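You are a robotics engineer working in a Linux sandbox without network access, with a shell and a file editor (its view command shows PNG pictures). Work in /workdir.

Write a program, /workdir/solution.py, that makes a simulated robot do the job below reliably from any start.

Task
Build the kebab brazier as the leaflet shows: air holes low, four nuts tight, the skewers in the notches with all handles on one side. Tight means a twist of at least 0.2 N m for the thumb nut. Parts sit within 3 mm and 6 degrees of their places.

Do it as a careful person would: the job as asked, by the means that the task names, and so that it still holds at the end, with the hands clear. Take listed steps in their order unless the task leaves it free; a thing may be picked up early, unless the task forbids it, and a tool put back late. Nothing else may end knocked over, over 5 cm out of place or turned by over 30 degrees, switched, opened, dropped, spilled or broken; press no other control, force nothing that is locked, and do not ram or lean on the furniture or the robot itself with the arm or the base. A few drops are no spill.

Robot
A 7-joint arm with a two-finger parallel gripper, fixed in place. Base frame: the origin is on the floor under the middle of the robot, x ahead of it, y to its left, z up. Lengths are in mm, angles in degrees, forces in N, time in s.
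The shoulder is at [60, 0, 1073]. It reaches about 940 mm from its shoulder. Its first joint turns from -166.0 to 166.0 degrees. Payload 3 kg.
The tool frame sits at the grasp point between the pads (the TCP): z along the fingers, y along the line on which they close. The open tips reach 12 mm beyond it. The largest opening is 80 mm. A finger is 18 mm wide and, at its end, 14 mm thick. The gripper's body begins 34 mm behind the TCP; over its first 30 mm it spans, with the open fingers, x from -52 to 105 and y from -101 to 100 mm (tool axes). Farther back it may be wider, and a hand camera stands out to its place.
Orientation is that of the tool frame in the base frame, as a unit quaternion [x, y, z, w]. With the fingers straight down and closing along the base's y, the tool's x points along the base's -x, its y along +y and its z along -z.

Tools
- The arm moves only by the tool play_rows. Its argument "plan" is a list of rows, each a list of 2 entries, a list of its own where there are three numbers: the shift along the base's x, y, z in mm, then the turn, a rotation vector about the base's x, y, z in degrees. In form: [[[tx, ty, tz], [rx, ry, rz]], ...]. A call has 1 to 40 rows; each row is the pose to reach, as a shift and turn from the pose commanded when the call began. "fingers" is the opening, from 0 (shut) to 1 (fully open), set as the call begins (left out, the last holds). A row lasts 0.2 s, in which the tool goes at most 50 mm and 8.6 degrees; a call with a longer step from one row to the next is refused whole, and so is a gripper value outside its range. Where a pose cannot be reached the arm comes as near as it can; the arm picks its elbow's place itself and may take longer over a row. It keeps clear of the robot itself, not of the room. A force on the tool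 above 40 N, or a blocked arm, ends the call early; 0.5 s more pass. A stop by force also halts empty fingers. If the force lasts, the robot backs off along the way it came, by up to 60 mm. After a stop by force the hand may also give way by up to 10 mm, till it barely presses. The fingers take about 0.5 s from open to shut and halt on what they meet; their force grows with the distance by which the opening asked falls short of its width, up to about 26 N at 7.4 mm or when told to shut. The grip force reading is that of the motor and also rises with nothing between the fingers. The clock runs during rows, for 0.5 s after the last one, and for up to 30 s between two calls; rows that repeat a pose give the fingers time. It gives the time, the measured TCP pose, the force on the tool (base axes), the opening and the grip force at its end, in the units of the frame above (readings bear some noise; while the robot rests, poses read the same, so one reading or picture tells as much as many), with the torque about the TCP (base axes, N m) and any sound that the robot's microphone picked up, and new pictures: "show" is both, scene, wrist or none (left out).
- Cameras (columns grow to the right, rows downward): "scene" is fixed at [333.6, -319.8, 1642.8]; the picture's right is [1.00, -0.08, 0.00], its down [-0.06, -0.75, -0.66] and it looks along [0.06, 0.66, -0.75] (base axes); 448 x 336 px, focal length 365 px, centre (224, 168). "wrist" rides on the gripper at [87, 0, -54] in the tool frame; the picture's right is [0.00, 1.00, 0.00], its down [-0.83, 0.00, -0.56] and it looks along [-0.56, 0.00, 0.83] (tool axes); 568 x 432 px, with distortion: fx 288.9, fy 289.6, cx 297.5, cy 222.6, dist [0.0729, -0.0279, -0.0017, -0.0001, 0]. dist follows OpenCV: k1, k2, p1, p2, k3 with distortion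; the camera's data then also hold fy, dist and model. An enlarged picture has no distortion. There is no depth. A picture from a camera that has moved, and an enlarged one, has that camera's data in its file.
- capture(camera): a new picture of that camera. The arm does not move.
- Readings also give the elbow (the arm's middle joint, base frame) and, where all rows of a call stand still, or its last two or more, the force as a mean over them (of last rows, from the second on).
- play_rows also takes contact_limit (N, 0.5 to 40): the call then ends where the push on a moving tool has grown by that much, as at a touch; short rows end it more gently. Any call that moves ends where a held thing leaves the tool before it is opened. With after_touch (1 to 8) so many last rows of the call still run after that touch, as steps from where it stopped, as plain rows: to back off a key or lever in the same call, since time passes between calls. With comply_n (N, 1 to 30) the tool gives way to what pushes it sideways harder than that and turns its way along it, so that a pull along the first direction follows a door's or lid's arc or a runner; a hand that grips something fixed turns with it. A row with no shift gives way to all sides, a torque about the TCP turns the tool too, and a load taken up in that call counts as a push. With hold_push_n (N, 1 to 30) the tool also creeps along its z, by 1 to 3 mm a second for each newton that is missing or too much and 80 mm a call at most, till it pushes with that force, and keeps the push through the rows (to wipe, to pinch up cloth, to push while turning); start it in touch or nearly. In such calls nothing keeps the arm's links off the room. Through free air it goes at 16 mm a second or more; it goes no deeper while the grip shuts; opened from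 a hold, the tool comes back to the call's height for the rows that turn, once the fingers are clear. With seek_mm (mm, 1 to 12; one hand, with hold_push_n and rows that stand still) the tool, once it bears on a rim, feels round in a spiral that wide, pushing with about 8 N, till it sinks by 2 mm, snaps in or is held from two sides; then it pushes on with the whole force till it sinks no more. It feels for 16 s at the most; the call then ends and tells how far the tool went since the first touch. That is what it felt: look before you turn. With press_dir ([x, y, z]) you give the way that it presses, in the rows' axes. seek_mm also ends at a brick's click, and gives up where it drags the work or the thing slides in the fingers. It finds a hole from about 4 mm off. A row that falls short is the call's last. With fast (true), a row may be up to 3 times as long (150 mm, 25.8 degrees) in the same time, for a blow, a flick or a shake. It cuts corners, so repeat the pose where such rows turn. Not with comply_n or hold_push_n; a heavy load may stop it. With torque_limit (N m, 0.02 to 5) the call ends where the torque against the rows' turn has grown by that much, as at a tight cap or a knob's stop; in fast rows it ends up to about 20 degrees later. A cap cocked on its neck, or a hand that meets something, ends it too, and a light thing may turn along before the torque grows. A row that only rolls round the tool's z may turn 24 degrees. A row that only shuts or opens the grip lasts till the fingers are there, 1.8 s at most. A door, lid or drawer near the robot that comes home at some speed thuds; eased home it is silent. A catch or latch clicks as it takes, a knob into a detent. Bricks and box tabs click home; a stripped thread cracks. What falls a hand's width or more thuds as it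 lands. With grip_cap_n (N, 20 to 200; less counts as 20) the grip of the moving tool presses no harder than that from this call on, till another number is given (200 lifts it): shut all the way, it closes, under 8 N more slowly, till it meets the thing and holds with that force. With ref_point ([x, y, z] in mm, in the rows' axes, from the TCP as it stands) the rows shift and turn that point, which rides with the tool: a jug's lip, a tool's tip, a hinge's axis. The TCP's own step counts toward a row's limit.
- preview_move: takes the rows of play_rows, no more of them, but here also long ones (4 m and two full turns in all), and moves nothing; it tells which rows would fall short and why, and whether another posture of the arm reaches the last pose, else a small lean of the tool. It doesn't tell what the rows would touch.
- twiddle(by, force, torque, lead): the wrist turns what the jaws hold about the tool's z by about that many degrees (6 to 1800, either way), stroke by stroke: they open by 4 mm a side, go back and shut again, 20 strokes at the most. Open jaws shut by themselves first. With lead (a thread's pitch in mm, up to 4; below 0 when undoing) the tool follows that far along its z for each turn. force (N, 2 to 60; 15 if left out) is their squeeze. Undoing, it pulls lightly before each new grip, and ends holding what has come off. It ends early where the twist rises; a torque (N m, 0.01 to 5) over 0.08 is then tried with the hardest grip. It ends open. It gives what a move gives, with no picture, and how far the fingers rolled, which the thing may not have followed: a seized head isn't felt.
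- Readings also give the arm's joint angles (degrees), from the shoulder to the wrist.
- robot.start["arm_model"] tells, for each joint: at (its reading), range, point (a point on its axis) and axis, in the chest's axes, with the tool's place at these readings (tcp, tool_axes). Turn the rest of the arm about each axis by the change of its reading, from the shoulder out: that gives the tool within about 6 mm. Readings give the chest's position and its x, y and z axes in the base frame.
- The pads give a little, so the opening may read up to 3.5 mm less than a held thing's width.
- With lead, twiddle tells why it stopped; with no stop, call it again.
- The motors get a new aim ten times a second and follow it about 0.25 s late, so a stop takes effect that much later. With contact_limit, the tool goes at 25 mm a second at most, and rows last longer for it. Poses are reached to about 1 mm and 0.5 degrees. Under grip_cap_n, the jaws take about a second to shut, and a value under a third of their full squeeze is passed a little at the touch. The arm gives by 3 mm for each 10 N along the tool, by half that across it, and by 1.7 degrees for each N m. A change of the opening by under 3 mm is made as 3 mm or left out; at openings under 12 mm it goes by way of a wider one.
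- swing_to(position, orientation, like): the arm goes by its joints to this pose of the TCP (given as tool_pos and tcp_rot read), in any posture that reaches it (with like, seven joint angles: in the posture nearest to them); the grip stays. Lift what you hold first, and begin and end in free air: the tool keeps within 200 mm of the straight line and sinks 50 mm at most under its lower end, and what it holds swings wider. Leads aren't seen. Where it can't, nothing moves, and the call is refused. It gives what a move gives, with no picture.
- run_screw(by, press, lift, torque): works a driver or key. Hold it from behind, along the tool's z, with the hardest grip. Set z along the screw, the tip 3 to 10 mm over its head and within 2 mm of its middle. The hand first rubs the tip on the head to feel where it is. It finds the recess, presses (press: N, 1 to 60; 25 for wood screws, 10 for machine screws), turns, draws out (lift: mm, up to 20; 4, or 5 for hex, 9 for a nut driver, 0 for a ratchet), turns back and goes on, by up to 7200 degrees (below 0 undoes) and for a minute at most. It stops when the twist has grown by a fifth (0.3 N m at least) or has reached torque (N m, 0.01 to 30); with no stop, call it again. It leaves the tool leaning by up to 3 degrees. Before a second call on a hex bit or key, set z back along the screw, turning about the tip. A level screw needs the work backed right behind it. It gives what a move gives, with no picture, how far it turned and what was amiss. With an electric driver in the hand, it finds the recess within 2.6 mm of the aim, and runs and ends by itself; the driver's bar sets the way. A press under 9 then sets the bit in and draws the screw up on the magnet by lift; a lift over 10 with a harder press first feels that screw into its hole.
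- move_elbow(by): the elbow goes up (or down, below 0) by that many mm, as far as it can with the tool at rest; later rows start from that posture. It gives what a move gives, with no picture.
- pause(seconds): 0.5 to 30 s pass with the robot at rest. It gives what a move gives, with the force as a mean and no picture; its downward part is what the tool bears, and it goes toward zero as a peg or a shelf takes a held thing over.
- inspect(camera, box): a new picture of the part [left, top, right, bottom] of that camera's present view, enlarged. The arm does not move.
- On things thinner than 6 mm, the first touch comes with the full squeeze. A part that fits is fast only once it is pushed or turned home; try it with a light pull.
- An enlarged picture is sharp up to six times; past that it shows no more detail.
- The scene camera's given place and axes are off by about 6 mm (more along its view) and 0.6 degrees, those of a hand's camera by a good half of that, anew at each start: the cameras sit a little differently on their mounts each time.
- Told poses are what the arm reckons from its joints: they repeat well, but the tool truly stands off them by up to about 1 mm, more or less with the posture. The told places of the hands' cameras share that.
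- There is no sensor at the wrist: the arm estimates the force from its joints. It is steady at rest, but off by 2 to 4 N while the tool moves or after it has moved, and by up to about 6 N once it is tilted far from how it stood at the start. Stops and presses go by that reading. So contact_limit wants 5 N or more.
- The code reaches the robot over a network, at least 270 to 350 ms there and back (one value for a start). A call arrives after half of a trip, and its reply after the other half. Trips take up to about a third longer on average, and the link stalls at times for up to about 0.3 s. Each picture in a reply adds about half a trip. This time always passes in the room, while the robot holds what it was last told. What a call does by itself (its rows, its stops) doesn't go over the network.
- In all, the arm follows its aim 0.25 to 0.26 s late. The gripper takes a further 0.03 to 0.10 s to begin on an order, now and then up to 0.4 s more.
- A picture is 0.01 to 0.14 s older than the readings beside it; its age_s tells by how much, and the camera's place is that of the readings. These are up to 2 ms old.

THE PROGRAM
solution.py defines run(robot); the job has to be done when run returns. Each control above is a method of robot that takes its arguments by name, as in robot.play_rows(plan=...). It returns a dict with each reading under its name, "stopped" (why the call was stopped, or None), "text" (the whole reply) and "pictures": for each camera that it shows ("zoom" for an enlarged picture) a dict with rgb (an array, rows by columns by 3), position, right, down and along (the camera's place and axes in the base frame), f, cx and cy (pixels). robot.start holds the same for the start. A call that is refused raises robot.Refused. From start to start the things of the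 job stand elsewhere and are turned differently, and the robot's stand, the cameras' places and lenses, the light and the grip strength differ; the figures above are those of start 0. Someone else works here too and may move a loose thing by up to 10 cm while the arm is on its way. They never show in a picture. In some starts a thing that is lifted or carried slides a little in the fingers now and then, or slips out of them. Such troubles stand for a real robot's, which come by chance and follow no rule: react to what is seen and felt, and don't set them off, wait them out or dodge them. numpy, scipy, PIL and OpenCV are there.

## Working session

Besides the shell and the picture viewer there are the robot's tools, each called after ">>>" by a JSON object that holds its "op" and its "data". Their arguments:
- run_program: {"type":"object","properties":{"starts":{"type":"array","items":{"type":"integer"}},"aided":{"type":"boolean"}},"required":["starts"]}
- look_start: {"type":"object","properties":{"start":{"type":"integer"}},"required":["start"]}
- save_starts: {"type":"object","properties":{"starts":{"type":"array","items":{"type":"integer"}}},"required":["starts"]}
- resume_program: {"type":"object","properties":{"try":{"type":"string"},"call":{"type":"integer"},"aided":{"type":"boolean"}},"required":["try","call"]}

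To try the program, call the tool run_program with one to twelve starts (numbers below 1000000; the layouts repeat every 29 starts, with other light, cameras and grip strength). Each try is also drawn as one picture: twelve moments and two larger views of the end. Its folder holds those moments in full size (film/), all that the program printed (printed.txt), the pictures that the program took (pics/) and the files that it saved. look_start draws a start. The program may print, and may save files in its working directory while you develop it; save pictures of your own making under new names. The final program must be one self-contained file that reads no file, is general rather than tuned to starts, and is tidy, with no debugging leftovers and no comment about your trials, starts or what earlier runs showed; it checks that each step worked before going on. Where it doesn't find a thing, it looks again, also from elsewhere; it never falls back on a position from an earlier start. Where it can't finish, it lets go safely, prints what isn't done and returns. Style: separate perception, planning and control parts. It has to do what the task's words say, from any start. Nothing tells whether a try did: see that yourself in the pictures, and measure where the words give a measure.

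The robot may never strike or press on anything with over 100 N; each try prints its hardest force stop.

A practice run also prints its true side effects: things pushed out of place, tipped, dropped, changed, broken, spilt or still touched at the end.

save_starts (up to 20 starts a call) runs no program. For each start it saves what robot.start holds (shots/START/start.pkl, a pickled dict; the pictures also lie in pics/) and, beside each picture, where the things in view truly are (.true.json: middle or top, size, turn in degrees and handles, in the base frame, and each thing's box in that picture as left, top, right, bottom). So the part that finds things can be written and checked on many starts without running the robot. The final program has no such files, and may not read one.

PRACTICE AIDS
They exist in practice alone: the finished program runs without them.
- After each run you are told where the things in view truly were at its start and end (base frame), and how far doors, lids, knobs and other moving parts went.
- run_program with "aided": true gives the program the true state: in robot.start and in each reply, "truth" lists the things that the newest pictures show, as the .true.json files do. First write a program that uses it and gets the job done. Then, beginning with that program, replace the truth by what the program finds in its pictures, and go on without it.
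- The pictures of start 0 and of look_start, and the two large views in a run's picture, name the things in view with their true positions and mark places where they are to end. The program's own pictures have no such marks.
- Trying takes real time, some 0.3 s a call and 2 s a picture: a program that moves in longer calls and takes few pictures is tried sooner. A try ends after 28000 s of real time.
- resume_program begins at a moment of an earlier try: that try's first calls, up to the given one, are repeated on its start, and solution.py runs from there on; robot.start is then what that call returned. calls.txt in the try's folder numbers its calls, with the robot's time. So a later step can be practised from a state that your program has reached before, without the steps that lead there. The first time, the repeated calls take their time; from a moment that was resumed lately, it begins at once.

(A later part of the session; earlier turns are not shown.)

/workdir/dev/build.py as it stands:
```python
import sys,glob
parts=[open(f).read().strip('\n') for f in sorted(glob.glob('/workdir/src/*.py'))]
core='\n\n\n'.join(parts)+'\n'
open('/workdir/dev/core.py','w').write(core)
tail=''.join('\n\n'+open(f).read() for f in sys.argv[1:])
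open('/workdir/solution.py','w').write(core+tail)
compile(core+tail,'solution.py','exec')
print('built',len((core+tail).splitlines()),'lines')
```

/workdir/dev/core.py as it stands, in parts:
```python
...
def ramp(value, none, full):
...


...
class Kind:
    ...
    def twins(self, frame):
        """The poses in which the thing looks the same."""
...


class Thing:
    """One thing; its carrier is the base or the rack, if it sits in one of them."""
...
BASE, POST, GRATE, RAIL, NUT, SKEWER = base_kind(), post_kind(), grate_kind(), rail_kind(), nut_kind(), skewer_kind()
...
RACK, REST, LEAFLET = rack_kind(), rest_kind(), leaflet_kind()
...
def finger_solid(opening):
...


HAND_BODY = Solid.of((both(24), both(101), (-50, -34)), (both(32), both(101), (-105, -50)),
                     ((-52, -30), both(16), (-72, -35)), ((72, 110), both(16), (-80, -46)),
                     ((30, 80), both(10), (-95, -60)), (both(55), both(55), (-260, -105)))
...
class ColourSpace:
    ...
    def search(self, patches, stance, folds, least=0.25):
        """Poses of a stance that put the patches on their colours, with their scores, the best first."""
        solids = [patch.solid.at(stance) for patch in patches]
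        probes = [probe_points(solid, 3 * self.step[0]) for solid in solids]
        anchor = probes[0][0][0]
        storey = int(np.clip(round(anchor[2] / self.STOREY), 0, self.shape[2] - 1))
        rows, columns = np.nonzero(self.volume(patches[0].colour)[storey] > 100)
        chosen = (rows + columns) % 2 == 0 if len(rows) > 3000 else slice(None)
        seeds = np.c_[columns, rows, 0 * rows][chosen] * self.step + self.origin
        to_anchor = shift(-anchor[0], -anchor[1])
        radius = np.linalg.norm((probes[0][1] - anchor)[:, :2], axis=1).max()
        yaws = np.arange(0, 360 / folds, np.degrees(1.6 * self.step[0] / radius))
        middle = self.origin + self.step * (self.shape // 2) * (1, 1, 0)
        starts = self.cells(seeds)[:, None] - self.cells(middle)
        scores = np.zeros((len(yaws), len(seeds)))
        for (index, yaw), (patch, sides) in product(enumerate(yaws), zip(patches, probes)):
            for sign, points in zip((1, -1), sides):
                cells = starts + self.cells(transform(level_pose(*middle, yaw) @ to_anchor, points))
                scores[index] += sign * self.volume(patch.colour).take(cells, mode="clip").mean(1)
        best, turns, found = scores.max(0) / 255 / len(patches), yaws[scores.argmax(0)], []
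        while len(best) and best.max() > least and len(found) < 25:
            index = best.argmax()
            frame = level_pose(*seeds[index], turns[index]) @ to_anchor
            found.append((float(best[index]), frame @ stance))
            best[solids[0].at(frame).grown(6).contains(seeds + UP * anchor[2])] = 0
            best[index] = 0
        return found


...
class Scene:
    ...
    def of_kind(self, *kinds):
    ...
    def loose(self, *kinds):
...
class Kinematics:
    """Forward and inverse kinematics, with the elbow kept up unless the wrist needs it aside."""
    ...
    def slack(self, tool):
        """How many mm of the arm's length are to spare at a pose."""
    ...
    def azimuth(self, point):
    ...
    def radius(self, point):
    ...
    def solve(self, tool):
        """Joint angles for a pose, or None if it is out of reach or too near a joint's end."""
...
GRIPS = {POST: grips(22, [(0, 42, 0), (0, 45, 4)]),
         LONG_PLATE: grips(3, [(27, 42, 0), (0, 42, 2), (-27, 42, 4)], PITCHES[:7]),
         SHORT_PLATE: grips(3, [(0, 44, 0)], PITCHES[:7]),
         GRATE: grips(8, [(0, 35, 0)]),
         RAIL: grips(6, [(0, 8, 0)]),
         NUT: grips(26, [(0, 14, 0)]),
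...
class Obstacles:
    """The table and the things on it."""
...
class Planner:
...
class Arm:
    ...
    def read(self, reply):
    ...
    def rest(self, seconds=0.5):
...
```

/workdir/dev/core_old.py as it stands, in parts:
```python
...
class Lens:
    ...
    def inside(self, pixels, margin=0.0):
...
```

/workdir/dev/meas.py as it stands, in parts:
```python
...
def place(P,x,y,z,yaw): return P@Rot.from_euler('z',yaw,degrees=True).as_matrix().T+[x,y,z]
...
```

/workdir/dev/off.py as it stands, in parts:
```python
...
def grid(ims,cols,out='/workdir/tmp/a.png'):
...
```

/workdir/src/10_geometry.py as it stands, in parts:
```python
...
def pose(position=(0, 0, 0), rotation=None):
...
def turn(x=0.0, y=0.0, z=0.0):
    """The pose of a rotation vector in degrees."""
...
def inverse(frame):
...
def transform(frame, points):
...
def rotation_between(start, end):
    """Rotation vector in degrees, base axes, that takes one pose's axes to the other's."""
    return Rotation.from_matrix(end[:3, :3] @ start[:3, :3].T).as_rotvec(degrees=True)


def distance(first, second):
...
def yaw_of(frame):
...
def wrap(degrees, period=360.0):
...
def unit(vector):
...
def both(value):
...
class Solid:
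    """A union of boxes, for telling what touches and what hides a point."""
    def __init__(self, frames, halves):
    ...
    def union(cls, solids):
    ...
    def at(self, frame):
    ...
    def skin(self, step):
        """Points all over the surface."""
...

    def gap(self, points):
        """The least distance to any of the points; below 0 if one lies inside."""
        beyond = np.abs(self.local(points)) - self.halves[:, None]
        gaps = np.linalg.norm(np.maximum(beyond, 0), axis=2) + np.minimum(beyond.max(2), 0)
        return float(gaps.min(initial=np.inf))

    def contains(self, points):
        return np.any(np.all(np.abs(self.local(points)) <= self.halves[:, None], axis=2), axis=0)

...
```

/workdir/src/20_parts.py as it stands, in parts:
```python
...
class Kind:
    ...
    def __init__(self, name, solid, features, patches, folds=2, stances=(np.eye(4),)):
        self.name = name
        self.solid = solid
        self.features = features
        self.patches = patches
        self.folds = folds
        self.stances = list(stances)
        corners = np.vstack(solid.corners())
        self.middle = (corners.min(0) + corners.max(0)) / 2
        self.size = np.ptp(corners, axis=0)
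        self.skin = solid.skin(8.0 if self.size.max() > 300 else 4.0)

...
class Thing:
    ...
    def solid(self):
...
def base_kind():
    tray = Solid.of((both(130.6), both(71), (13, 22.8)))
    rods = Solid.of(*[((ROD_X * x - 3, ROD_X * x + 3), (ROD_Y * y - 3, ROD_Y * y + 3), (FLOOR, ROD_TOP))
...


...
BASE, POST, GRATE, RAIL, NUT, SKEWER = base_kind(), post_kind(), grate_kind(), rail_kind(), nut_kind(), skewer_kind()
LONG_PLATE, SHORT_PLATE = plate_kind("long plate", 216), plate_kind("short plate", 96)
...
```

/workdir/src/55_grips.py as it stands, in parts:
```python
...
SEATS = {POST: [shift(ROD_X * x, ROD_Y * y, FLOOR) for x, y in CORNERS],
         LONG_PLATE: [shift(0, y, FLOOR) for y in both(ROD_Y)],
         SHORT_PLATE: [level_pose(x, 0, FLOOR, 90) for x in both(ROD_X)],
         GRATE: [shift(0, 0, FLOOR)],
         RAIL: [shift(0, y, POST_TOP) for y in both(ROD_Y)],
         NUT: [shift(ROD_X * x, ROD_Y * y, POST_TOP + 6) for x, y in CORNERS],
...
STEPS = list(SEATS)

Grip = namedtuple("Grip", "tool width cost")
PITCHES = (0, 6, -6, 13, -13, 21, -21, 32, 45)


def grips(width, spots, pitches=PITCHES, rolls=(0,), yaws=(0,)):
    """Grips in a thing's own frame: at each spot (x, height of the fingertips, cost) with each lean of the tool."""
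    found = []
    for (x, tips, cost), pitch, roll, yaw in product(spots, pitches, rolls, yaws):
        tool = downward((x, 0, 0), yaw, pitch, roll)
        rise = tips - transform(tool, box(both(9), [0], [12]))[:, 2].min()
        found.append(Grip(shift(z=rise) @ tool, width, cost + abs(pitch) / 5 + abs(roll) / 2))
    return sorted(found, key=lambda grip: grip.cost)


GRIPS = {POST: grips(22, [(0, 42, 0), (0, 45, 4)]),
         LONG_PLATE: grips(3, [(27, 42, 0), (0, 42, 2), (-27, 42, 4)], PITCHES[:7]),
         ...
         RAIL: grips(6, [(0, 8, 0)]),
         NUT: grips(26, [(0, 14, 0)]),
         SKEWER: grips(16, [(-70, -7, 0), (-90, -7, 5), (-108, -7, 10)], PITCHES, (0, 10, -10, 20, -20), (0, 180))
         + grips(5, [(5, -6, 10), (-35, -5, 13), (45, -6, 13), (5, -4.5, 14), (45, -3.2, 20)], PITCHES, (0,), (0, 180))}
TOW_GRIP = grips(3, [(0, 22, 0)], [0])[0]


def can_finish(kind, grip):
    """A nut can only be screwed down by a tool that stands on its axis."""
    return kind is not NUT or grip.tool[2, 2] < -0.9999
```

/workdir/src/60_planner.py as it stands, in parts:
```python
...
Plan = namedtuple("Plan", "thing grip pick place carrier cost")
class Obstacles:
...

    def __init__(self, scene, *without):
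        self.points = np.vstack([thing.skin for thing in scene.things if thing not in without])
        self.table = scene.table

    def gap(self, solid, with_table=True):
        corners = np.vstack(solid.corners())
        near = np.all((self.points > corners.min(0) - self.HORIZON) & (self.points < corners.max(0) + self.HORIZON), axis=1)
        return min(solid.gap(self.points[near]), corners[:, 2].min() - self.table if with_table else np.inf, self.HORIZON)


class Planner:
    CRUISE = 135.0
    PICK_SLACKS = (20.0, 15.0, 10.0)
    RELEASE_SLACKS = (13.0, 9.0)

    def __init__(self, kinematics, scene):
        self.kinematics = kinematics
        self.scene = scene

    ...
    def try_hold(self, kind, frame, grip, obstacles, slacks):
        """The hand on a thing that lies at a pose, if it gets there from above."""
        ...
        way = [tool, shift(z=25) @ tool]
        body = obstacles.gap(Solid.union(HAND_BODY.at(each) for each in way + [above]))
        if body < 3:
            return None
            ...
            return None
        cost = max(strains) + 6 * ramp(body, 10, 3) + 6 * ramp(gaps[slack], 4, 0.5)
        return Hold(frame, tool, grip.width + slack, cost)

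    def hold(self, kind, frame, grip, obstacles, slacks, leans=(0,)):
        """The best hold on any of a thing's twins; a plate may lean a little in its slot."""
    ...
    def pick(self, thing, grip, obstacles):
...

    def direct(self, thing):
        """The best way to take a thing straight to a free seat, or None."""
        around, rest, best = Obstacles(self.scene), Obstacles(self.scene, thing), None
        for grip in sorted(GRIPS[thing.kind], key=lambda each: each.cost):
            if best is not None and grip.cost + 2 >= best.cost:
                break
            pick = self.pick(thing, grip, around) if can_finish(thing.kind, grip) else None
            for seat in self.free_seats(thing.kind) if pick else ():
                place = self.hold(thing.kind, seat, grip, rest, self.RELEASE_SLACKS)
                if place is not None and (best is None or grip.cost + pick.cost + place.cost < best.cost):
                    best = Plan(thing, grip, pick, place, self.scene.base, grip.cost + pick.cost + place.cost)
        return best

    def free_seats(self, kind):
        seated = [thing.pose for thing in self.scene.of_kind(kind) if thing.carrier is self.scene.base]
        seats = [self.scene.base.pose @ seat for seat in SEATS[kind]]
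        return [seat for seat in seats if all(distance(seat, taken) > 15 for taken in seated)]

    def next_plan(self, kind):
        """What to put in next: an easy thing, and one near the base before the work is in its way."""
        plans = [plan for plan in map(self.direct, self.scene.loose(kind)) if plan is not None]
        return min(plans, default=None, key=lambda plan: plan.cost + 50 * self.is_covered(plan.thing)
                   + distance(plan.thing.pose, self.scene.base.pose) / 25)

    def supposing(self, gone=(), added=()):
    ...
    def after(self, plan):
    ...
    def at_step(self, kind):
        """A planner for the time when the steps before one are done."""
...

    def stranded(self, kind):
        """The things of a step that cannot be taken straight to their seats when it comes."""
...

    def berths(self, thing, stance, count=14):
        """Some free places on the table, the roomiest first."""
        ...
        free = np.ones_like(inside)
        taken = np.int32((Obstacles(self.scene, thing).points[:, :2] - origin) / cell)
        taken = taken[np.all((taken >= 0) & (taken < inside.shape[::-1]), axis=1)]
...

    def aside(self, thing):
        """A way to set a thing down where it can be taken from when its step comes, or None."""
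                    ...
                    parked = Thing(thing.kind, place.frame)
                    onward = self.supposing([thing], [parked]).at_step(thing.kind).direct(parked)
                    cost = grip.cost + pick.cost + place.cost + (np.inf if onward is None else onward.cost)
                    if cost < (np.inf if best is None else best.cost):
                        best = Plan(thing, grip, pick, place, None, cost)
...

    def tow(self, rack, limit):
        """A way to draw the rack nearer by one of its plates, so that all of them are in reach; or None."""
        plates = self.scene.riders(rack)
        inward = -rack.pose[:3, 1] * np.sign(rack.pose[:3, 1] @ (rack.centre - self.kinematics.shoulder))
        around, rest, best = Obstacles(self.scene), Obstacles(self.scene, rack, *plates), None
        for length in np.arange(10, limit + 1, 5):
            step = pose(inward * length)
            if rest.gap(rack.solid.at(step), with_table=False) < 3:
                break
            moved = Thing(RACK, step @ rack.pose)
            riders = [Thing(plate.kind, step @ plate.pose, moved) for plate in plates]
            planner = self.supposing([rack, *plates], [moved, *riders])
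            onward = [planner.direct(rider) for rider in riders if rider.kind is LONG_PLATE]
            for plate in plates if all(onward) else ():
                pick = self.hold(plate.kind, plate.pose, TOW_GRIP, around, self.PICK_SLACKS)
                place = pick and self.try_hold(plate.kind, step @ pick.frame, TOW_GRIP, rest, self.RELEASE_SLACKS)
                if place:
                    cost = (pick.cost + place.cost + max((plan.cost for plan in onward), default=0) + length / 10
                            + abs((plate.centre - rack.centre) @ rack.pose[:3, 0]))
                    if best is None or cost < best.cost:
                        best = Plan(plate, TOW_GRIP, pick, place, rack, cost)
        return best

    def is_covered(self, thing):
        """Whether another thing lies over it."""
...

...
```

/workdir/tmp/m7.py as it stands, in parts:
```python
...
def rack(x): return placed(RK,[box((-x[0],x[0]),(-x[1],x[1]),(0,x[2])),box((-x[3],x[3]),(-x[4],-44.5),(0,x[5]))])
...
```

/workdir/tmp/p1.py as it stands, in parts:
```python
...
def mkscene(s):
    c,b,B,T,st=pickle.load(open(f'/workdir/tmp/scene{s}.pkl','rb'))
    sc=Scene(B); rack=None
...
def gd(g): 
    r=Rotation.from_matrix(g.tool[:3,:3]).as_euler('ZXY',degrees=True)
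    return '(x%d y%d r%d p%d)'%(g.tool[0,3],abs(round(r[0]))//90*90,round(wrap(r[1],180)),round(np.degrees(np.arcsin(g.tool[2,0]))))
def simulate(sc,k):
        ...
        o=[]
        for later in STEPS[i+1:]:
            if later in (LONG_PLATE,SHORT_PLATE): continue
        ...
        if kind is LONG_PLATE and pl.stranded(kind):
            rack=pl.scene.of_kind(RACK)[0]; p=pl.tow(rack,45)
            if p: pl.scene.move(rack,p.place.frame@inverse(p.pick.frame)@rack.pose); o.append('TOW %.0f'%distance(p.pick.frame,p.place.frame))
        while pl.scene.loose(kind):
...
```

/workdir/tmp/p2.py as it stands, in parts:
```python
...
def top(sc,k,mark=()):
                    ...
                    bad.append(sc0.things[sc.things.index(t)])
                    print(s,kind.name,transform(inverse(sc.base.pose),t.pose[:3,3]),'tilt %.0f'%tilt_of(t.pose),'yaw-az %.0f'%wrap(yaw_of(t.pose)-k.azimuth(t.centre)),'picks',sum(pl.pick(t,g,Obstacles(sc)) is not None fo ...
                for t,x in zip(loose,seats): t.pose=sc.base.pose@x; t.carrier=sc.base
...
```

```bash
cd /workdir && cat > tmp/p3.py <<'EOF'
import sys; sys.path.insert(0,'/workdir/tmp')
from p2 import *
ims=[]
for s in ('12','15','18','10'):
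    sc,st=mkscene(s); k=Kinematics(st); im=top(sc,k); cv2.putText(im,s,(10,30),0,1,(0,0,0),2); ims.append(im)
    if s in('12','18'):
        t=max(sc.loose(POST),key=lambda t:k.radius(t.centre)); ob=Obstacles(sc)
        for g in GRIPS[POST]:
            for tw in POST.twins(t.pose):
                tool=tw@g.tool
                if k.slack(tool)>-8: print(s,gd(g),'z%.0f'%g.tool[2,3],'yaw-az %.0f'%wrap(yaw_of(tool)-k.azimuth(t.centre)),'slack %.0f'%k.slack(tool),'body %.0f fing %.0f'%(ob.gap(HAND_BODY.at(tool)),ob.gap(finger_solid(36).at(tool))),k.solve(tool) is not None)
grid(ims,2)
EOF
python3 tmp/p3.py; python3 - <<'EOF'
import sys; sys.path.insert(0,'/workdir/tmp')
from p1 import *
import cProfile,pstats
sc,st=mkscene(5); cProfile.run('simulate(sc,Kinematics(st))','/tmp/prof'); pstats.Stats('/tmp/prof').sort_stats('cumtime').print_stats(22)
EOF
```

```text
12 (x0 y180 r0 p13) z56 yaw-az 29 slack -5 body 7 fing 7 False
12 (x0 y180 r0 p-13) z56 yaw-az -151 slack -5 body 7 fing 7 False
12 (x0 y180 r0 p21) z56 yaw-az 29 slack 14 body -1 fing 7 True
12 (x0 y180 r0 p-21) z56 yaw-az -151 slack 14 body -1 fing 7 True
12 (x0 y180 r0 p32) z57 yaw-az -61 slack -1 body 4 fing 7 False
12 (x0 y180 r0 p32) z57 yaw-az 29 slack 34 body -13 fing 7 True
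12 (x0 y180 r0 p13) z59 yaw-az 29 slack -4 body 7 fing 7 False
12 (x0 y180 r0 p-13) z59 yaw-az -151 slack -4 body 7 fing 7 False
12 (x0 y180 r0 p21) z59 yaw-az 29 slack 14 body 0 fing 7 True
12 (x0 y180 r0 p-21) z59 yaw-az -151 slack 14 body 0 fing 7 True
12 (x0 y180 r0 p45) z57 yaw-az -61 slack 6 body -13 fing 7 True
12 (x0 y180 r0 p45) z57 yaw-az 29 slack 48 body -21 fing 7 True
12 (x0 y180 r0 p32) z60 yaw-az -61 slack -1 body 6 fing 7 False
12 (x0 y180 r0 p32) z60 yaw-az 29 slack 34 body -10 fing 7 True
12 (x0 y180 r0 p45) z60 yaw-az -61 slack 6 body -11 fing 7 True
12 (x0 y180 r0 p45) z60 yaw-az 29 slack 49 body -19 fing 7 True
18 (x0 y180 r0 p32) z57 yaw-az 35 slack -3 body 2 fing 7 False
18 (x0 y180 r0 p45) z57 yaw-az 35 slack 11 body -1 fing 5 True
18 (x0 y180 r0 p32) z60 yaw-az 35 slack -3 body 2 fing 7 False
18 (x0 y180 r0 p45) z60 yaw-az 35 slack 12 body -0 fing 7 True
Sun Dec 27 03:00:16 2026    /tmp/prof

         26448750 function calls (26448742 primitive calls) in 56.347 seconds

   Ordered by: cumulative time
   List reduced from 259 to 22 due to restriction <22>

   ncalls  tottime  percall  cumtime  percall filename:lineno(function)
        1    0.000    0.000   56.350   56.350 {built-in method builtins.exec}
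        1    0.000    0.000   56.350   56.350 <string>:1(<module>)
        1    0.002    0.002   56.349   56.349 /workdir/tmp/p1.py:15(simulate)
    12424    0.073    0.000   55.737    0.004 /workdir/dev/core.py:1129(hold)
    14867    0.179    0.000   55.272    0.004 /workdir/dev/core.py:1108(try_hold)
      210    0.025    0.000   51.031    0.243 /workdir/dev/core.py:1143(direct)
       98    0.016    0.000   50.966    0.520 /workdir/dev/core.py:1161(next_plan)
       19    0.000    0.000   40.240    2.118 /workdir/dev/core.py:1179(stranded)
    20677    8.671    0.000   34.324    0.002 /workdir/dev/core.py:1080(gap)
     9349    0.006    0.000   31.210    0.003 /workdir/dev/core.py:1139(pick)
   709956   21.350    0.000   21.350    0.000 {method 'reduce' of 'numpy.ufunc' objects}
    20677    1.834    0.000   14.551    0.001 /workdir/dev/core.py:171(gap)
     8656    0.043    0.000   14.443    0.002 /workdir/dev/core.py:1100(strain)
     8656    0.077    0.000   14.065    0.002 /workdir/dev/core.py:992(solve)
     9536    0.758    0.000   13.276    0.001 /workdir/dev/core.py:1005(converge)
    71650    0.041    0.000    7.385    0.000 {method 'max' of 'numpy.ndarray' objects}
    39802    2.410    0.000    5.431    0.000 /workdir/dev/core.py:962(chain)
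        6    0.000    0.000    5.374    0.896 /workdir/dev/core.py:1215(aside)
    39802    1.134    0.000    3.974    0.000 /workdir/dev/core.py:60(rotation_between)
```

View /workdir/tmp/a.png

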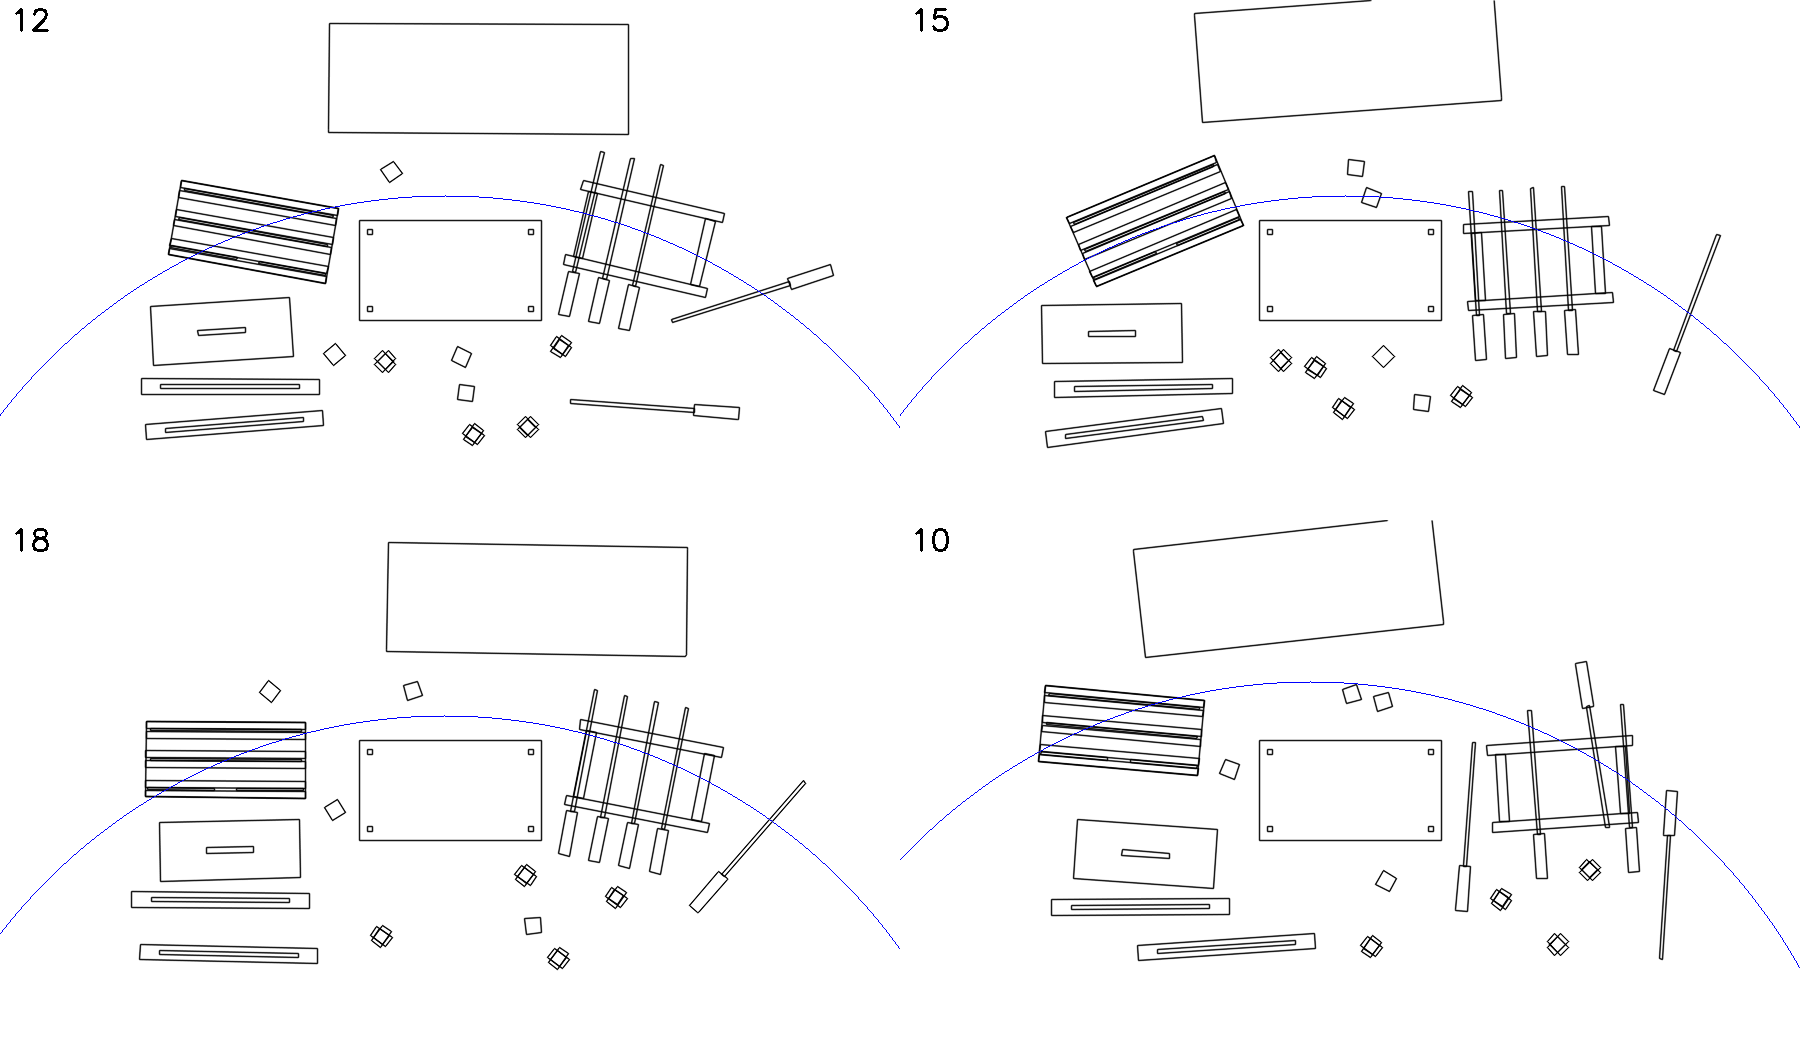

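```bash
cd /workdir && python3 - <<'EOF'
p='src/10_geometry.py'; s=open(p).read()
old=s[s.index("    def gap(self, points):"):s.index("    def contains(")]
new='''    def gap(self, columns):
        """The least distance to any of the points (3 x n); below 0 if one lies inside."""
        axes = self.frames[:, :3, :3].swapaxes(1, 2)
        beyond = np.abs(axes @ columns - axes @ self.frames[:, :3, 3:]) - self.halves[:, :, None]
        depth = beyond.max(1).min(initial=np.inf)
        return float(depth if depth <= 0 else np.sqrt((np.maximum(beyond, 0) ** 2).sum(1).min(initial=np.inf)))

'''
s=s.replace(old,new)
s=s.replace('''    return Rotation.from_matrix(end[:3, :3] @ start[:3, :3].T).as_rotvec(degrees=True)''','''    return np.degrees(cv2.Rodrigues(end[:3, :3] @ start[:3, :3].T)[0][:, 0])''')
open(p,'w').write(s)
p='src/20_parts.py'; s=open(p).read()
s=s.replace("both(71), (13, 22.8))","both(71), (13.7, 23.5))")
s=s.replace("solid.skin(8.0 if self.size.max() > 300 else 4.0)","solid.skin(10.0 if self.size.max() > 300 else 5.0)")
open(p,'w').write(s)
p='src/60_planner.py'; s=open(p).read()
old=s[s.index("    def __init__(self, scene, *without):"):s.index("class Planner:")]
new='''    def __init__(self, scene, *without):
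        self.clouds = [np.ascontiguousarray(thing.skin.T) for thing in scene.things if thing not in without]
        self.lows = np.array([cloud.min(1) for cloud in self.clouds]) - self.HORIZON
        self.highs = np.array([cloud.max(1) for cloud in self.clouds]) + self.HORIZON
        self.table = scene.table

    def gap(self, solid, with_table=True):
        corners = np.vstack(solid.corners())
        low, high = corners.min(0), corners.max(0)
        gaps = [self.HORIZON, low[2] - self.table if with_table else np.inf]
        for index in np.flatnonzero(np.all((self.lows < high) & (self.highs > low), axis=1)):
            cloud = self.clouds[index]
            near = np.all((cloud > low[:, None] - self.HORIZON) & (cloud < high[:, None] + self.HORIZON), axis=0)
            gaps.append(solid.gap(cloud[:, near]))
        return min(gaps)


'''
s=s.replace(old,new)
s=s.replace("np.int32((Obstacles(self.scene, thing).points[:, :2] - origin) / cell)","np.int32((np.hstack(Obstacles(self.scene, thing).clouds)[:2].T - origin) / cell)")
s=s.replace('''        body = obstacles.gap(Solid.union(HAND_BODY.at(each) for each in way + [above]))
''','''        body = min(obstacles.gap(HAND_BODY.at(each)) for each in way + [above])
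''')
s=s.replace('''                    best = Plan(thing, grip, pick, place, self.scene.base, grip.cost + pick.cost + place.cost)
''','''                    best = Plan(thing, grip, pick, place, self.scene.base, grip.cost + pick.cost + place.cost)
                    if place.cost < 0.5:
                        break
''')
old=s[s.index("    def stranded(self"):s.index("    def berths(")]
new='''    def outlook(self, thing):
        """What it will cost to take a thing straight to its seat when its step has come."""
        others = [other for other in self.scene.loose(thing.kind) if other is not thing]
        plan = self.at_step(thing.kind).supposing(others).direct(thing)
        return np.inf if plan is None else plan.cost

    def clearing(self, step):
        """A way to set aside a thing that the work of a step would hem in, or None."""
        later = STEPS[STEPS.index(step) + 1:]
        for thing in self.scene.loose(*later):
            if thing.carrier is None and self.scene.base.solid.gap(thing.skin.T) < 110:
                cost = self.outlook(thing)
                now = self.aside(thing) if cost > 2 * self.HANDLING else None
                if now is not None and now.cost + self.HANDLING < cost:
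                    then = self.at_step(later[0]).aside(thing)
                    if then is None or then.cost > now.cost + 4:
                        return now
        return None

'''
s=s.replace(old,new)
s=s.replace('''                    onward = self.supposing([thing], [parked]).at_step(thing.kind).direct(parked)
                    cost = grip.cost + pick.cost + place.cost + (np.inf if onward is None else onward.cost)
''','''                    cost = grip.cost + pick.cost + place.cost + self.supposing([thing], [parked]).outlook(parked)
''')
s=s.replace("    CRUISE = 135.0\n","    CRUISE = 135.0\n    HANDLING = 10.0\n")
s=s.replace('''        around, rest, best = Obstacles(self.scene), Obstacles(self.scene, rack, *plates), None
''','''        around, rest, best = Obstacles(self.scene), Obstacles(self.scene, rack, *plates), None
        firm = Obstacles(self.scene, rack, *plates, *self.scene.loose(GRATE, RAIL))
''')
s=s.replace('''            if rest.gap(rack.solid.at(step), with_table=False) < 3:
                break
''','''            if firm.gap(rack.solid.at(step), with_table=False) < 3:
                break
            nudging = 8 * (rest.gap(rack.solid.at(step), with_table=False) < 3)
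''').replace("+ length / 10\n","+ length / 5 + nudging\n")
s=s.replace("onward = [planner.direct(rider) for rider in riders if rider.kind is LONG_PLATE]","onward = [planner.outlook(rider) for rider in riders]")
s=s.replace("for plate in plates if all(onward) else ():","for plate in plates if max(onward) < np.inf else ():")
s=s.replace("max((plan.cost for plan in onward), default=0)","max(onward)")
open(p,'w').write(s)
p='src/55_grips.py'; s=open(p).read()
s=s.replace('''Grip = namedtuple("Grip", "tool width cost")
PITCHES = (0, 6, -6, 13, -13, 21, -21, 32, 45)
''','''Grip = namedtuple("Grip", "tool width cost exact")
PITCHES = (0, 6, -6, 13, -13, 21, -21, 32, 45)
FINE_PITCHES = (*PITCHES, 17, -17, 26, -26, 38)
''')
s=s.replace("rolls=(0,), yaws=(0,)):","rolls=(0,), yaws=(0,), exact=True):").replace("abs(roll) / 2))","abs(roll) / 2, exact))")
s=s.replace("POST: grips(22, [(0, 42, 0), (0, 45, 4)]),","POST: grips(22, [(0, 42, 0), (0, 45, 4)], FINE_PITCHES)\n         + grips(31, [(0, 42, 12)], FINE_PITCHES, (0,), (22, -22, 45), exact=False),")
s=s.replace("NUT: grips(26, [(0, 14, 0)]),","NUT: grips(26, [(0, 14, 0)], [0]) + grips(26, [(0, 14, 0)], FINE_PITCHES[1:], exact=False),")
s=s[:s.index("\n\ndef can_finish")]
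s=s.replace('''    """Grips in a thing's own frame: at each spot (x, height of the fingertips, cost) with each lean of the tool."""''','''    """Grips in a thing's own frame: at each spot (x, height of the fingertips, cost) with each lean of the tool.

    Only an exact grip serves to put the thing in its seat; the others serve to set it aside.
    """''')
s=s.replace("    return sorted(found, key=lambda grip: grip.cost)\n","    return found\n")
open(p,'w').write(s)
p='src/60_planner.py'; s=open(p).read()
s=s.replace("if can_finish(thing.kind, grip) else None","if grip.exact else None")
open(p,'w').write(s)
p='tmp/p1.py'; s=open(p).read()
a=s.index("        for later in STEPS"); b=s.index("            rack=pl.scene")
s=s[:a]+'''        while (p:=pl.clearing(kind)):
            pl=pl.after(p); o.append('EARLY %s %.0f%s'%(p.thing.kind.name,p.cost,gd(p.grip)))
        if kind is LONG_PLATE and max(map(pl.outlook,pl.scene.loose(LONG_PLATE,SHORT_PLATE)))>25:
'''+s[b:]
s=s.replace("'TOW %.0f'%distance(p.pick.frame,p.place.frame)","'TOW %.0f c%.0f'%(distance(p.pick.frame,p.place.frame),p.cost)")
s=s.replace("abs(round(r[0]))//90*90,round(wrap(r[1],180)),round(np.degrees(np.arcsin(g.tool[2,0]))))","round(yaw_of(g.tool)),round(np.degrees(np.arcsin(g.tool[2,1]))),round(np.degrees(np.arcsin(g.tool[2,0]))))")
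open(p,'w').write(s)
EOF
python3 dev/build.py && python3 - <<'EOF'
import sys; sys.path.insert(0,'/workdir/dev')
from off import *
# accuracy of rotation_between near 180
w=0
for i in range(3000):
    a=turn(*np.random.randn(3)*90); v=unit(np.random.randn(3))*np.random.choice([180,179.9999,179.99,179,0.001,0.01,30]); b=turn(*v)@a
    w=max(w,np.abs(turn(*rotation_between(a,b))[:3,:3]@a[:3,:3]-b[:3,:3]).max())
print(w)
EOF
cat > dev/par.sh <<'EOF'
#!/bin/bash
# usage: par.sh script  (runs over layouts 0..19 on two cores)
export OMP_NUM_THREADS=1 OPENBLAS_NUM_THREADS=1
python3 $1 0 1 2 3 4 5 6 7 8 9 > /workdir/tmp/o1 2>&1 & python3 $1 10 11 12 13 14 15 16 17 18 19 > /workdir/tmp/o2 2>&1; wait; cat /workdir/tmp/o1 /workdir/tmp/o2
EOF
chmod +x dev/par.sh; dev/par.sh tmp/d5.py | cut -c1-12 | tr '\n' ' '; timeout 450 dev/par.sh tmp/p1.py
```

```text
built 1459 lines
3.4777565250526665e-06
0 z 739.6 co 1 z 740.6 co 2 z 740.4 co 3 z 740.3 co 4 z 740.2 co 5 z 739.6 co 6 z 740.7 co 7 z 740.3 co 8 z 740.5 co 9 z 740.0 co 10 z 740.0 c 11 z 739.8 c 12 z 740.4 c 13 z 739.7 c 14 z 739.8 c 15 z 739.5 c 16 z 740.1 c 17 z 740.5 c 18 z 740.2 c 19 z 740.6 c 0 3s 
1 4s skewe: 14(x-90 y180 r0 p0)
2 7s rail: EARLY nut 3(x0 y0 r0 p13) | skewe: 10(x-70 y0 r0 p-6)
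3 3s long : 13(x-27 y0 r0 p21) | skewe: 10(x-70 y0 r0 p-6)
4 12s nut: PARK 3(x0 y0 r0 p13), PARK 4(x0 y0 r0 p-13) | skewe: 22(x-108 y0 r0 p32)
5 6s rail: EARLY nut 3(x0 y0 r0 p13) | skewe: 20(x5 y0 r0 p-6)
6 9s nut: PARK 3(x0 y0 r0 p-13) | skewe: 22(x5 y0 r0 p-13), NONE [[171.0, -24.0, 6.0, 681]]
7 2s skewe: 16(x45 y0 r0 p0), 14(x5 y0 r0 p-6)
8 6s post: 11(x0 y0 r0 p-6) | long : EARLY nut 3(x0 y0 r0 p-13) | nut: PARK 3(x0 y0 r0 p-13)
9 5s nut: PARK 3(x0 y0 r0 p13) | skewe: 14(x-108 y180 r0 p-6), 30(x45 y0 r0 p-21)
10 4s skewe: 16(x45 y0 r0 p-13), 10(x-70 y0 r0 p0)
11 8s long : TOW 20 c17 | nut: PARK 5(x0 y0 r0 p-21) | skewe: 11(x-70 y0 r0 p-21), 15(x45 y0 r0 p0)
12 7s post: 16(x0 y0 r0 p-17) | long : 10(x27 y0 r0 p-6) | skewe: 11(x-70 y180 r10 p0), 20(x5 y180 r0 p6), NONE [[190.0, 53.0, 24.0, 774]]
13 5s long : 16(x-27 y0 r0 p21) | skewe: 14(x-108 y180 r0 p-21), 19(x5 y0 r0 p0)
14 5s nut: PARK 7(x0 y0 r0 p6)
15 7s long : TOW 45 c89 | skewe: 10(x-90 y180 r0 p-13), 11(x-90 y180 r0 p-13)
16 4s skewe: 14(x-108 y180 r0 p-6)
17 6s rail: EARLY nut 1(x0 y0 r0 p6)
18 29s post: EARLY skewer 19(x-70 y180 r0 p21), NONE [[-258.0, 142.0, 0.0, 873]] | long : 16(x-27 y0 r0 p21) | nut: PARK 3(x0 y0 r0 p-13) | skewe: 23(x45 y180 r0 p0)
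19 4s post: EARLY nut 0(x0 y0 r0 p0) | skewe: 11(x5 y0 r0 p-6)
```

```bash
cd /workdir && cat > tmp/p4.py <<'EOF'
import sys; sys.path.insert(0,'/workdir/tmp')
from p2 import *
def why(pl,t,lim=14,grips=None):
    k=pl.kinematics; ob=Obstacles(pl.scene); R=[]
    for g in grips or GRIPS[t.kind]:
        for tw in t.kind.twins(t.pose):
            tool=tw@g.tool; b=ob.gap(HAND_BODY.at(tool)); f=ob.gap(finger_solid(g.width+10).at(tool)); sl=k.slack(tool)
            who=min(pl.scene.things,key=lambda x:HAND_BODY.at(tool).gap(x.skin.T)); who2=min(pl.scene.things,key=lambda x:finger_solid(g.width+10).at(tool).gap(x.skin.T))
            R.append((min(b-3,f-.5,sl)-g.cost/100,gd(g),'slack %.0f body %.1f (%s) fing %.1f (%s)'%(sl,b,who.kind.name,f,who2.kind.name),k.solve(tool) is not None))
    for r in sorted(R,reverse=True)[:lim]: print('  ',*r[1:])
if __name__=='__main__':
  for s,xy in (('6',(171,-24)),('12',(190,53))):
    sc,st=mkscene(s); k=Kinematics(st); pl=Planner(k,sc)
    t=min(sc.loose(SKEWER),key=lambda t:np.linalg.norm(transform(inverse(sc.base.pose),t.pose[:3,3])[:2]-xy))
    for step in (POST,LONG_PLATE,SKEWER):
        p=pl.at_step(step); 
        if step is SKEWER: p=p.supposing([o for o in sc.loose(SKEWER) if o is not t])
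        a=p.aside(t); print(s,step.name,a and (a.cost,gd(a.grip)),len(list(p.berths(t,SKEWER.stances[0])))); why(p,t,4)
  sc,st=mkscene(18); k=Kinematics(st); pl=Planner(k,sc); t=max(sc.loose(POST),key=lambda t:k.radius(t.centre)); why(pl,t,8)
EOF
python3 tmp/p4.py
```

```text
6 post (np.float64(36.77052338887525), '(x45 y180 r0 p-6)') 14
   (x45 y180 r0 p-6) slack 84 body 7.4 (base) fing 1.6 (skewer) True
   (x45 y0 r0 p6) slack 84 body 7.4 (base) fing 1.6 (skewer) True
   (x45 y180 r0 p-13) slack 102 body 7.6 (base) fing 1.5 (skewer) True
   (x45 y0 r0 p13) slack 102 body 7.6 (base) fing 1.5 (skewer) True
6 long plate (np.float64(40.211658973123654), '(x45 y180 r0 p-13)') 14
   (x45 y180 r0 p-13) slack 102 body 5.3 (post) fing 1.5 (skewer) True
   (x45 y0 r0 p13) slack 102 body 5.3 (post) fing 1.5 (skewer) True
   (x45 y0 r0 p21) slack 119 body 1.8 (base) fing 1.5 (skewer) True
   (x45 y180 r0 p-21) slack 119 body 1.8 (base) fing 1.5 (skewer) True
6 skewer (np.float64(17.256483487751225), '(x-90 y180 r0 p-6)') 14
   (x-108 y180 r0 p-6) slack 211 body 15.0 (nut) fing 2.8 (skewer) True
   (x-108 y0 r0 p6) slack 211 body 15.0 (nut) fing 2.8 (skewer) True
   (x-108 y180 r0 p-13) slack 228 body 15.0 (skewer) fing 2.8 (skewer) True
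   (x-108 y0 r0 p13) slack 228 body 15.0 (nut) fing 2.8 (skewer) True
12 post (np.float64(12.104123633956732), '(x-70 y0 r0 p0)') 14
   (x45 y0 r0 p13) slack 18 body 8.3 (base) fing 5.0 (skewer) True
   (x45 y180 r0 p-13) slack 18 body 8.3 (base) fing 5.0 (skewer) True
   (x45 y0 r0 p13) slack 18 body 7.6 (base) fing 4.2 (skewer rest) True
   (x45 y180 r0 p-13) slack 18 body 7.6 (base) fing 4.2 (skewer rest) True
12 long plate (np.float64(14.86814060196308), '(x-70 y0 r0 p0)') 14
   (x-70 y180 r0 p0) slack 91 body 6.8 (post) fing 2.9 (skewer) True
   (x-70 y0 r0 p0) slack 91 body 6.8 (post) fing 2.9 (skewer) True
   (x-70 y180 r-10 p0) slack 91 body 6.8 (post) fing 2.9 (skewer) True
   (x-70 y0 r10 p0) slack 91 body 6.8 (post) fing 2.9 (skewer) True
12 skewer None 14
   (x-70 y180 r20 p0) slack 84 body 4.2 (skewer rest) fing 1.3 (skewer) True
   (x-70 y0 r-20 p0) slack 84 body 4.2 (skewer rest) fing 1.3 (skewer) True
   (x-70 y-178 r20 p6) slack 64 body 2.7 (nut) fing 1.0 (skewer) True
   (x-70 y2 r-20 p-6) slack 64 body 2.7 (nut) fing 1.0 (skewer) True
   (x0 y45 r0 p26) slack -1 body 1.3 (long plate) fing 4.9 (post) False
   (x0 y-22 r0 p26) slack -2 body 0.6 (long plate) fing 6.2 (post) False
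   (x0 y0 r0 p32) slack -3 body 3.0 (long plate) fing 5.0 (post) False
   (x0 y0 r0 p38) slack 4 body -0.1 (long plate) fing 5.0 (post) True
   (x0 y0 r0 p38) slack 5 body -0.1 (long plate) fing 5.0 (post) True
   (x0 y0 r0 p45) slack 11 body -0.1 (long plate) fing 5.0 (post) True
   (x0 y0 r0 p45) slack 11 body -0.2 (long plate) fing 5.0 (post) True
   (x0 y0 r0 p32) slack -4 body 2.3 (long plate) fing 5.0 (post) False
```

```bash
cd /workdir && python3 - <<'EOF'
p='src/55_grips.py'; s=open(p).read()
s=s.replace("+ grips(31, [(0, 42, 12)], FINE_PITCHES, (0,), (22, -22, 45), exact=False),","+ grips(22, [(0, 48, 12)], FINE_PITCHES, exact=False)\n         + grips(31, [(0, 42, 14), (0, 46, 18)], FINE_PITCHES, yaws=(22, -22, 45), exact=False),")
s=s.replace("TOW_GRIP = grips(3, [(0, 22, 0)], [0])[0]","TOW_GRIPS = grips(3, [(0, 26, 0)], [0]) + grips(3, [(0, 38, 2), (30, 38, 8)], PITCHES[:5])")
open(p,'w').write(s)
p='src/60_planner.py'; s=open(p).read()
s=s.replace("cost = max(strains) + 6 * ramp(body, 10, 3) + 6 * ramp(gaps[slack], 4, 0.5)","cost = max(strains) + 12 * ramp(body, 11, 3) ** 2 + 12 * ramp(gaps[slack], 4.5, 0.5) ** 2")
old=s[s.index("    def direct(self"):s.index("    def next_plan(")]
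new='''    def direct(self, thing):
        """The best way to take a thing straight to a free seat, or None."""
        around, rest, best = Obstacles(self.scene), Obstacles(self.scene, thing), None
        seats = self.free_seats(thing.kind, [other for other in self.scene.loose(thing.kind) if other is not thing])
        for grip in sorted(GRIPS[thing.kind], key=lambda each: each.cost):
            if best is not None and grip.cost + 2 >= best.cost:
                break
            pick = self.pick(thing, grip, around) if grip.exact else None
            for rank, seat in enumerate(seats if pick else ()):
                cost = grip.cost + pick.cost + 2 * rank
                if best is None or cost < best.cost:
                    place = self.hold(thing.kind, seat, grip, rest, self.RELEASE_SLACKS)
                    if place is not None and (best is None or cost + place.cost < best.cost):
                        best = Plan(thing, grip, pick, place, self.scene.base, cost + place.cost)
        return best

    def free_seats(self, kind, waiting=()):
        """The seats that are still empty, those farthest from the waiting things first."""
        seated = [thing.pose for thing in self.scene.of_kind(kind) if thing.carrier is self.scene.base]
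        seats = [self.scene.base.pose @ seat for seat in SEATS[kind]]
        return sorted((seat for seat in seats if all(distance(seat, taken) > 15 for taken in seated)),
                      key=lambda seat: -min((distance(seat, thing.pose) for thing in waiting), default=0))

'''
s=s.replace(old,new)
old=s[s.index("        others = [other for other in self.scene.loose(thing.kind) if other is not thing]\n        plan"):s.index("        return np.inf if plan is None")]
new='''        others = [other for other in self.scene.loose(thing.kind) if other is not thing]
        seated = [Thing(thing.kind, seat, self.scene.base) for seat in self.free_seats(thing.kind, [thing])[:len(others)]]
        plan = self.at_step(thing.kind).supposing(others, seated).direct(thing)
'''
s=s.replace(old,new)
s=s.replace('"""What it will cost to take a thing straight to its seat when its step has come."""','"""What it will cost to take a thing straight to its seat, as the last of its step."""')
s=s.replace("            if thing.carrier is None and self.scene.base.solid.gap(thing.skin.T) < 110:","            if thing.carrier is None and self.scene.base.solid.gap(thing.skin.T) < 130:")
old=s[s.index("    def tow(self"):s.index("    def is_covered(")]
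new='''    def tow(self, rack, limit):
        """A way to draw the rack nearer by one of its plates, so that all of them are in reach; or None."""
        plates = self.scene.riders(rack)
        inward = -rack.pose[:3, 1] * np.sign(rack.pose[:3, 1] @ (rack.centre - self.kinematics.shoulder))
        around, rest = Obstacles(self.scene), Obstacles(self.scene, rack, *plates)
        firm = Obstacles(self.scene, rack, *plates, *self.scene.loose(GRATE, RAIL))
        picks = [(plate, grip, self.pick(plate, grip, around)) for plate, grip in product(plates, TOW_GRIPS)]
        plans = []
        for length in np.arange(10, limit + 1, 5):
            step = pose(inward * length)
            if firm.gap(rack.solid.at(step), with_table=False) < 3:
                break
            moved = Thing(RACK, step @ rack.pose)
            riders = [Thing(plate.kind, step @ plate.pose, moved) for plate in plates]
            onward = max(map(self.supposing([rack, *plates], [moved, *riders]).outlook, riders))
            onward += length / 5 + 8 * (rest.gap(rack.solid.at(step), with_table=False) < 3)
            for plate, grip, pick in picks if onward < np.inf else ():
                place = pick and self.try_hold(plate.kind, step @ pick.frame, grip, rest, self.RELEASE_SLACKS)
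                if place:
                    lever = abs((plate.centre - rack.centre) @ rack.pose[:3, 0])
                    plans.append(Plan(plate, grip, pick, place, rack, grip.cost + pick.cost + onward + lever / 3))
        return min(plans, default=None, key=lambda plan: plan.cost)

'''
s=s.replace(old,new)
open(p,'w').write(s)
EOF
python3 dev/build.py && timeout 550 dev/par.sh tmp/p1.py
```

```text
built 1462 lines
0 4s skewe: 12(x-70 y180 r0 p-6)
1 5s skewe: 11(x-90 y180 r0 p-6), 20(x-90 y180 r0 p-6)
2 7s rail: EARLY nut 3(x0 y0 r0 p13) | nut: 10(x0 y0 r0 p0) | skewe: 10(x-70 y180 r0 p-6), 12(x5 y0 r0 p0)
3 4s long : 14(x-27 y0 r0 p21) | skewe: 10(x-70 y180 r0 p-6), 15(x-70 y0 r0 p-6)
4 27s nut: PARK 3(x0 y0 r0 p13), PARK 3(x0 y0 r0 p-13) | skewe: 12(x-70 y180 r0 p-6), 27(x-108 y0 r0 p32)
5 8s rail: EARLY nut 3(x0 y0 r0 p13) | skewe: 12(x-70 y0 r0 p6), 24(x5 y0 r0 p-6)
6 9s nut: PARK 3(x0 y0 r0 p-13) | skewe: 26(x5 y0 r0 p-13), NONE [[171.0, -24.0, 6.0, 681]]
7 3s skewe: 16(x45 y0 r0 p0), 10(x-70 y180 r0 p-6), 14(x5 y0 r0 p-6)
8 6s post: 15(x0 y0 r0 p-6) | long : EARLY nut 3(x0 y0 r0 p-13) | nut: PARK 3(x0 y0 r0 p-13) | skewe: 11(x-70 y180 r0 p-6)
9 6s nut: PARK 3(x0 y0 r0 p13) | skewe: 16(x-108 y180 r0 p-6), 33(x45 y0 r0 p-21)
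10 4s skewe: 10(x-70 y180 r0 p-6), 16(x45 y0 r0 p-13), 15(x-70 y0 r0 p-6)
11 8s long : TOW 20 c14 | nut: PARK 5(x0 y0 r0 p-21) | skewe: 10(x5 y0 r0 p0), 15(x45 y0 r0 p0), 12(x-70 y180 r0 p-6)
12 22s post: 21(x0 y0 r0 p-17) | long : 10(x27 y0 r0 p-6) | short: EARLY skewer 26(x-70 y0 r0 p0) | skewe: 13(x-70 y-179 r10 p6), 10(x-70 y180 r0 p-6), 11(x-70 y180 r0 p-6), 24(x5 y180 r0 p6)
13 5s long : 16(x-27 y0 r0 p13) | skewe: 18(x-108 y180 r0 p-21), 12(x-70 y180 r0 p-6), 23(x5 y0 r0 p0)
14 5s rail: EARLY nut 4(x0 y0 r0 p-6) | nut: 9(x0 y0 r0 p0), 11(x0 y0 r0 p0) | skewe: 12(x-70 y180 r0 p-6)
15 7s long : TOW 45 c32 | skewe: 14(x-90 y180 r0 p-13), 13(x-90 y180 r0 p-13), 12(x-70 y180 r0 p-6)
16 5s skewe: 16(x-108 y180 r0 p-6), 12(x-70 y180 r0 p-6)
17 6s rail: EARLY nut 1(x0 y0 r0 p6) | skewe: 12(x-70 y180 r0 p-6)
18 38s post: NONE [[-258.0, 142.0, 0.0, 873]] | long : 16(x-27 y0 r0 p21) | nut: PARK 3(x0 y0 r0 p-13) | skewe: 11(x-70 y0 r0 p6), 27(x-108 y-10 r-10 p44), NONE [[185.0, 26.0, 24.0, 746]]
19 4s post: EARLY nut 0(x0 y0 r0 p0) | skewe: 10(x-90 y180 r0 p-13), 11(x5 y0 r0 p-6), 12(x-70 y180 r0 p-6)
```

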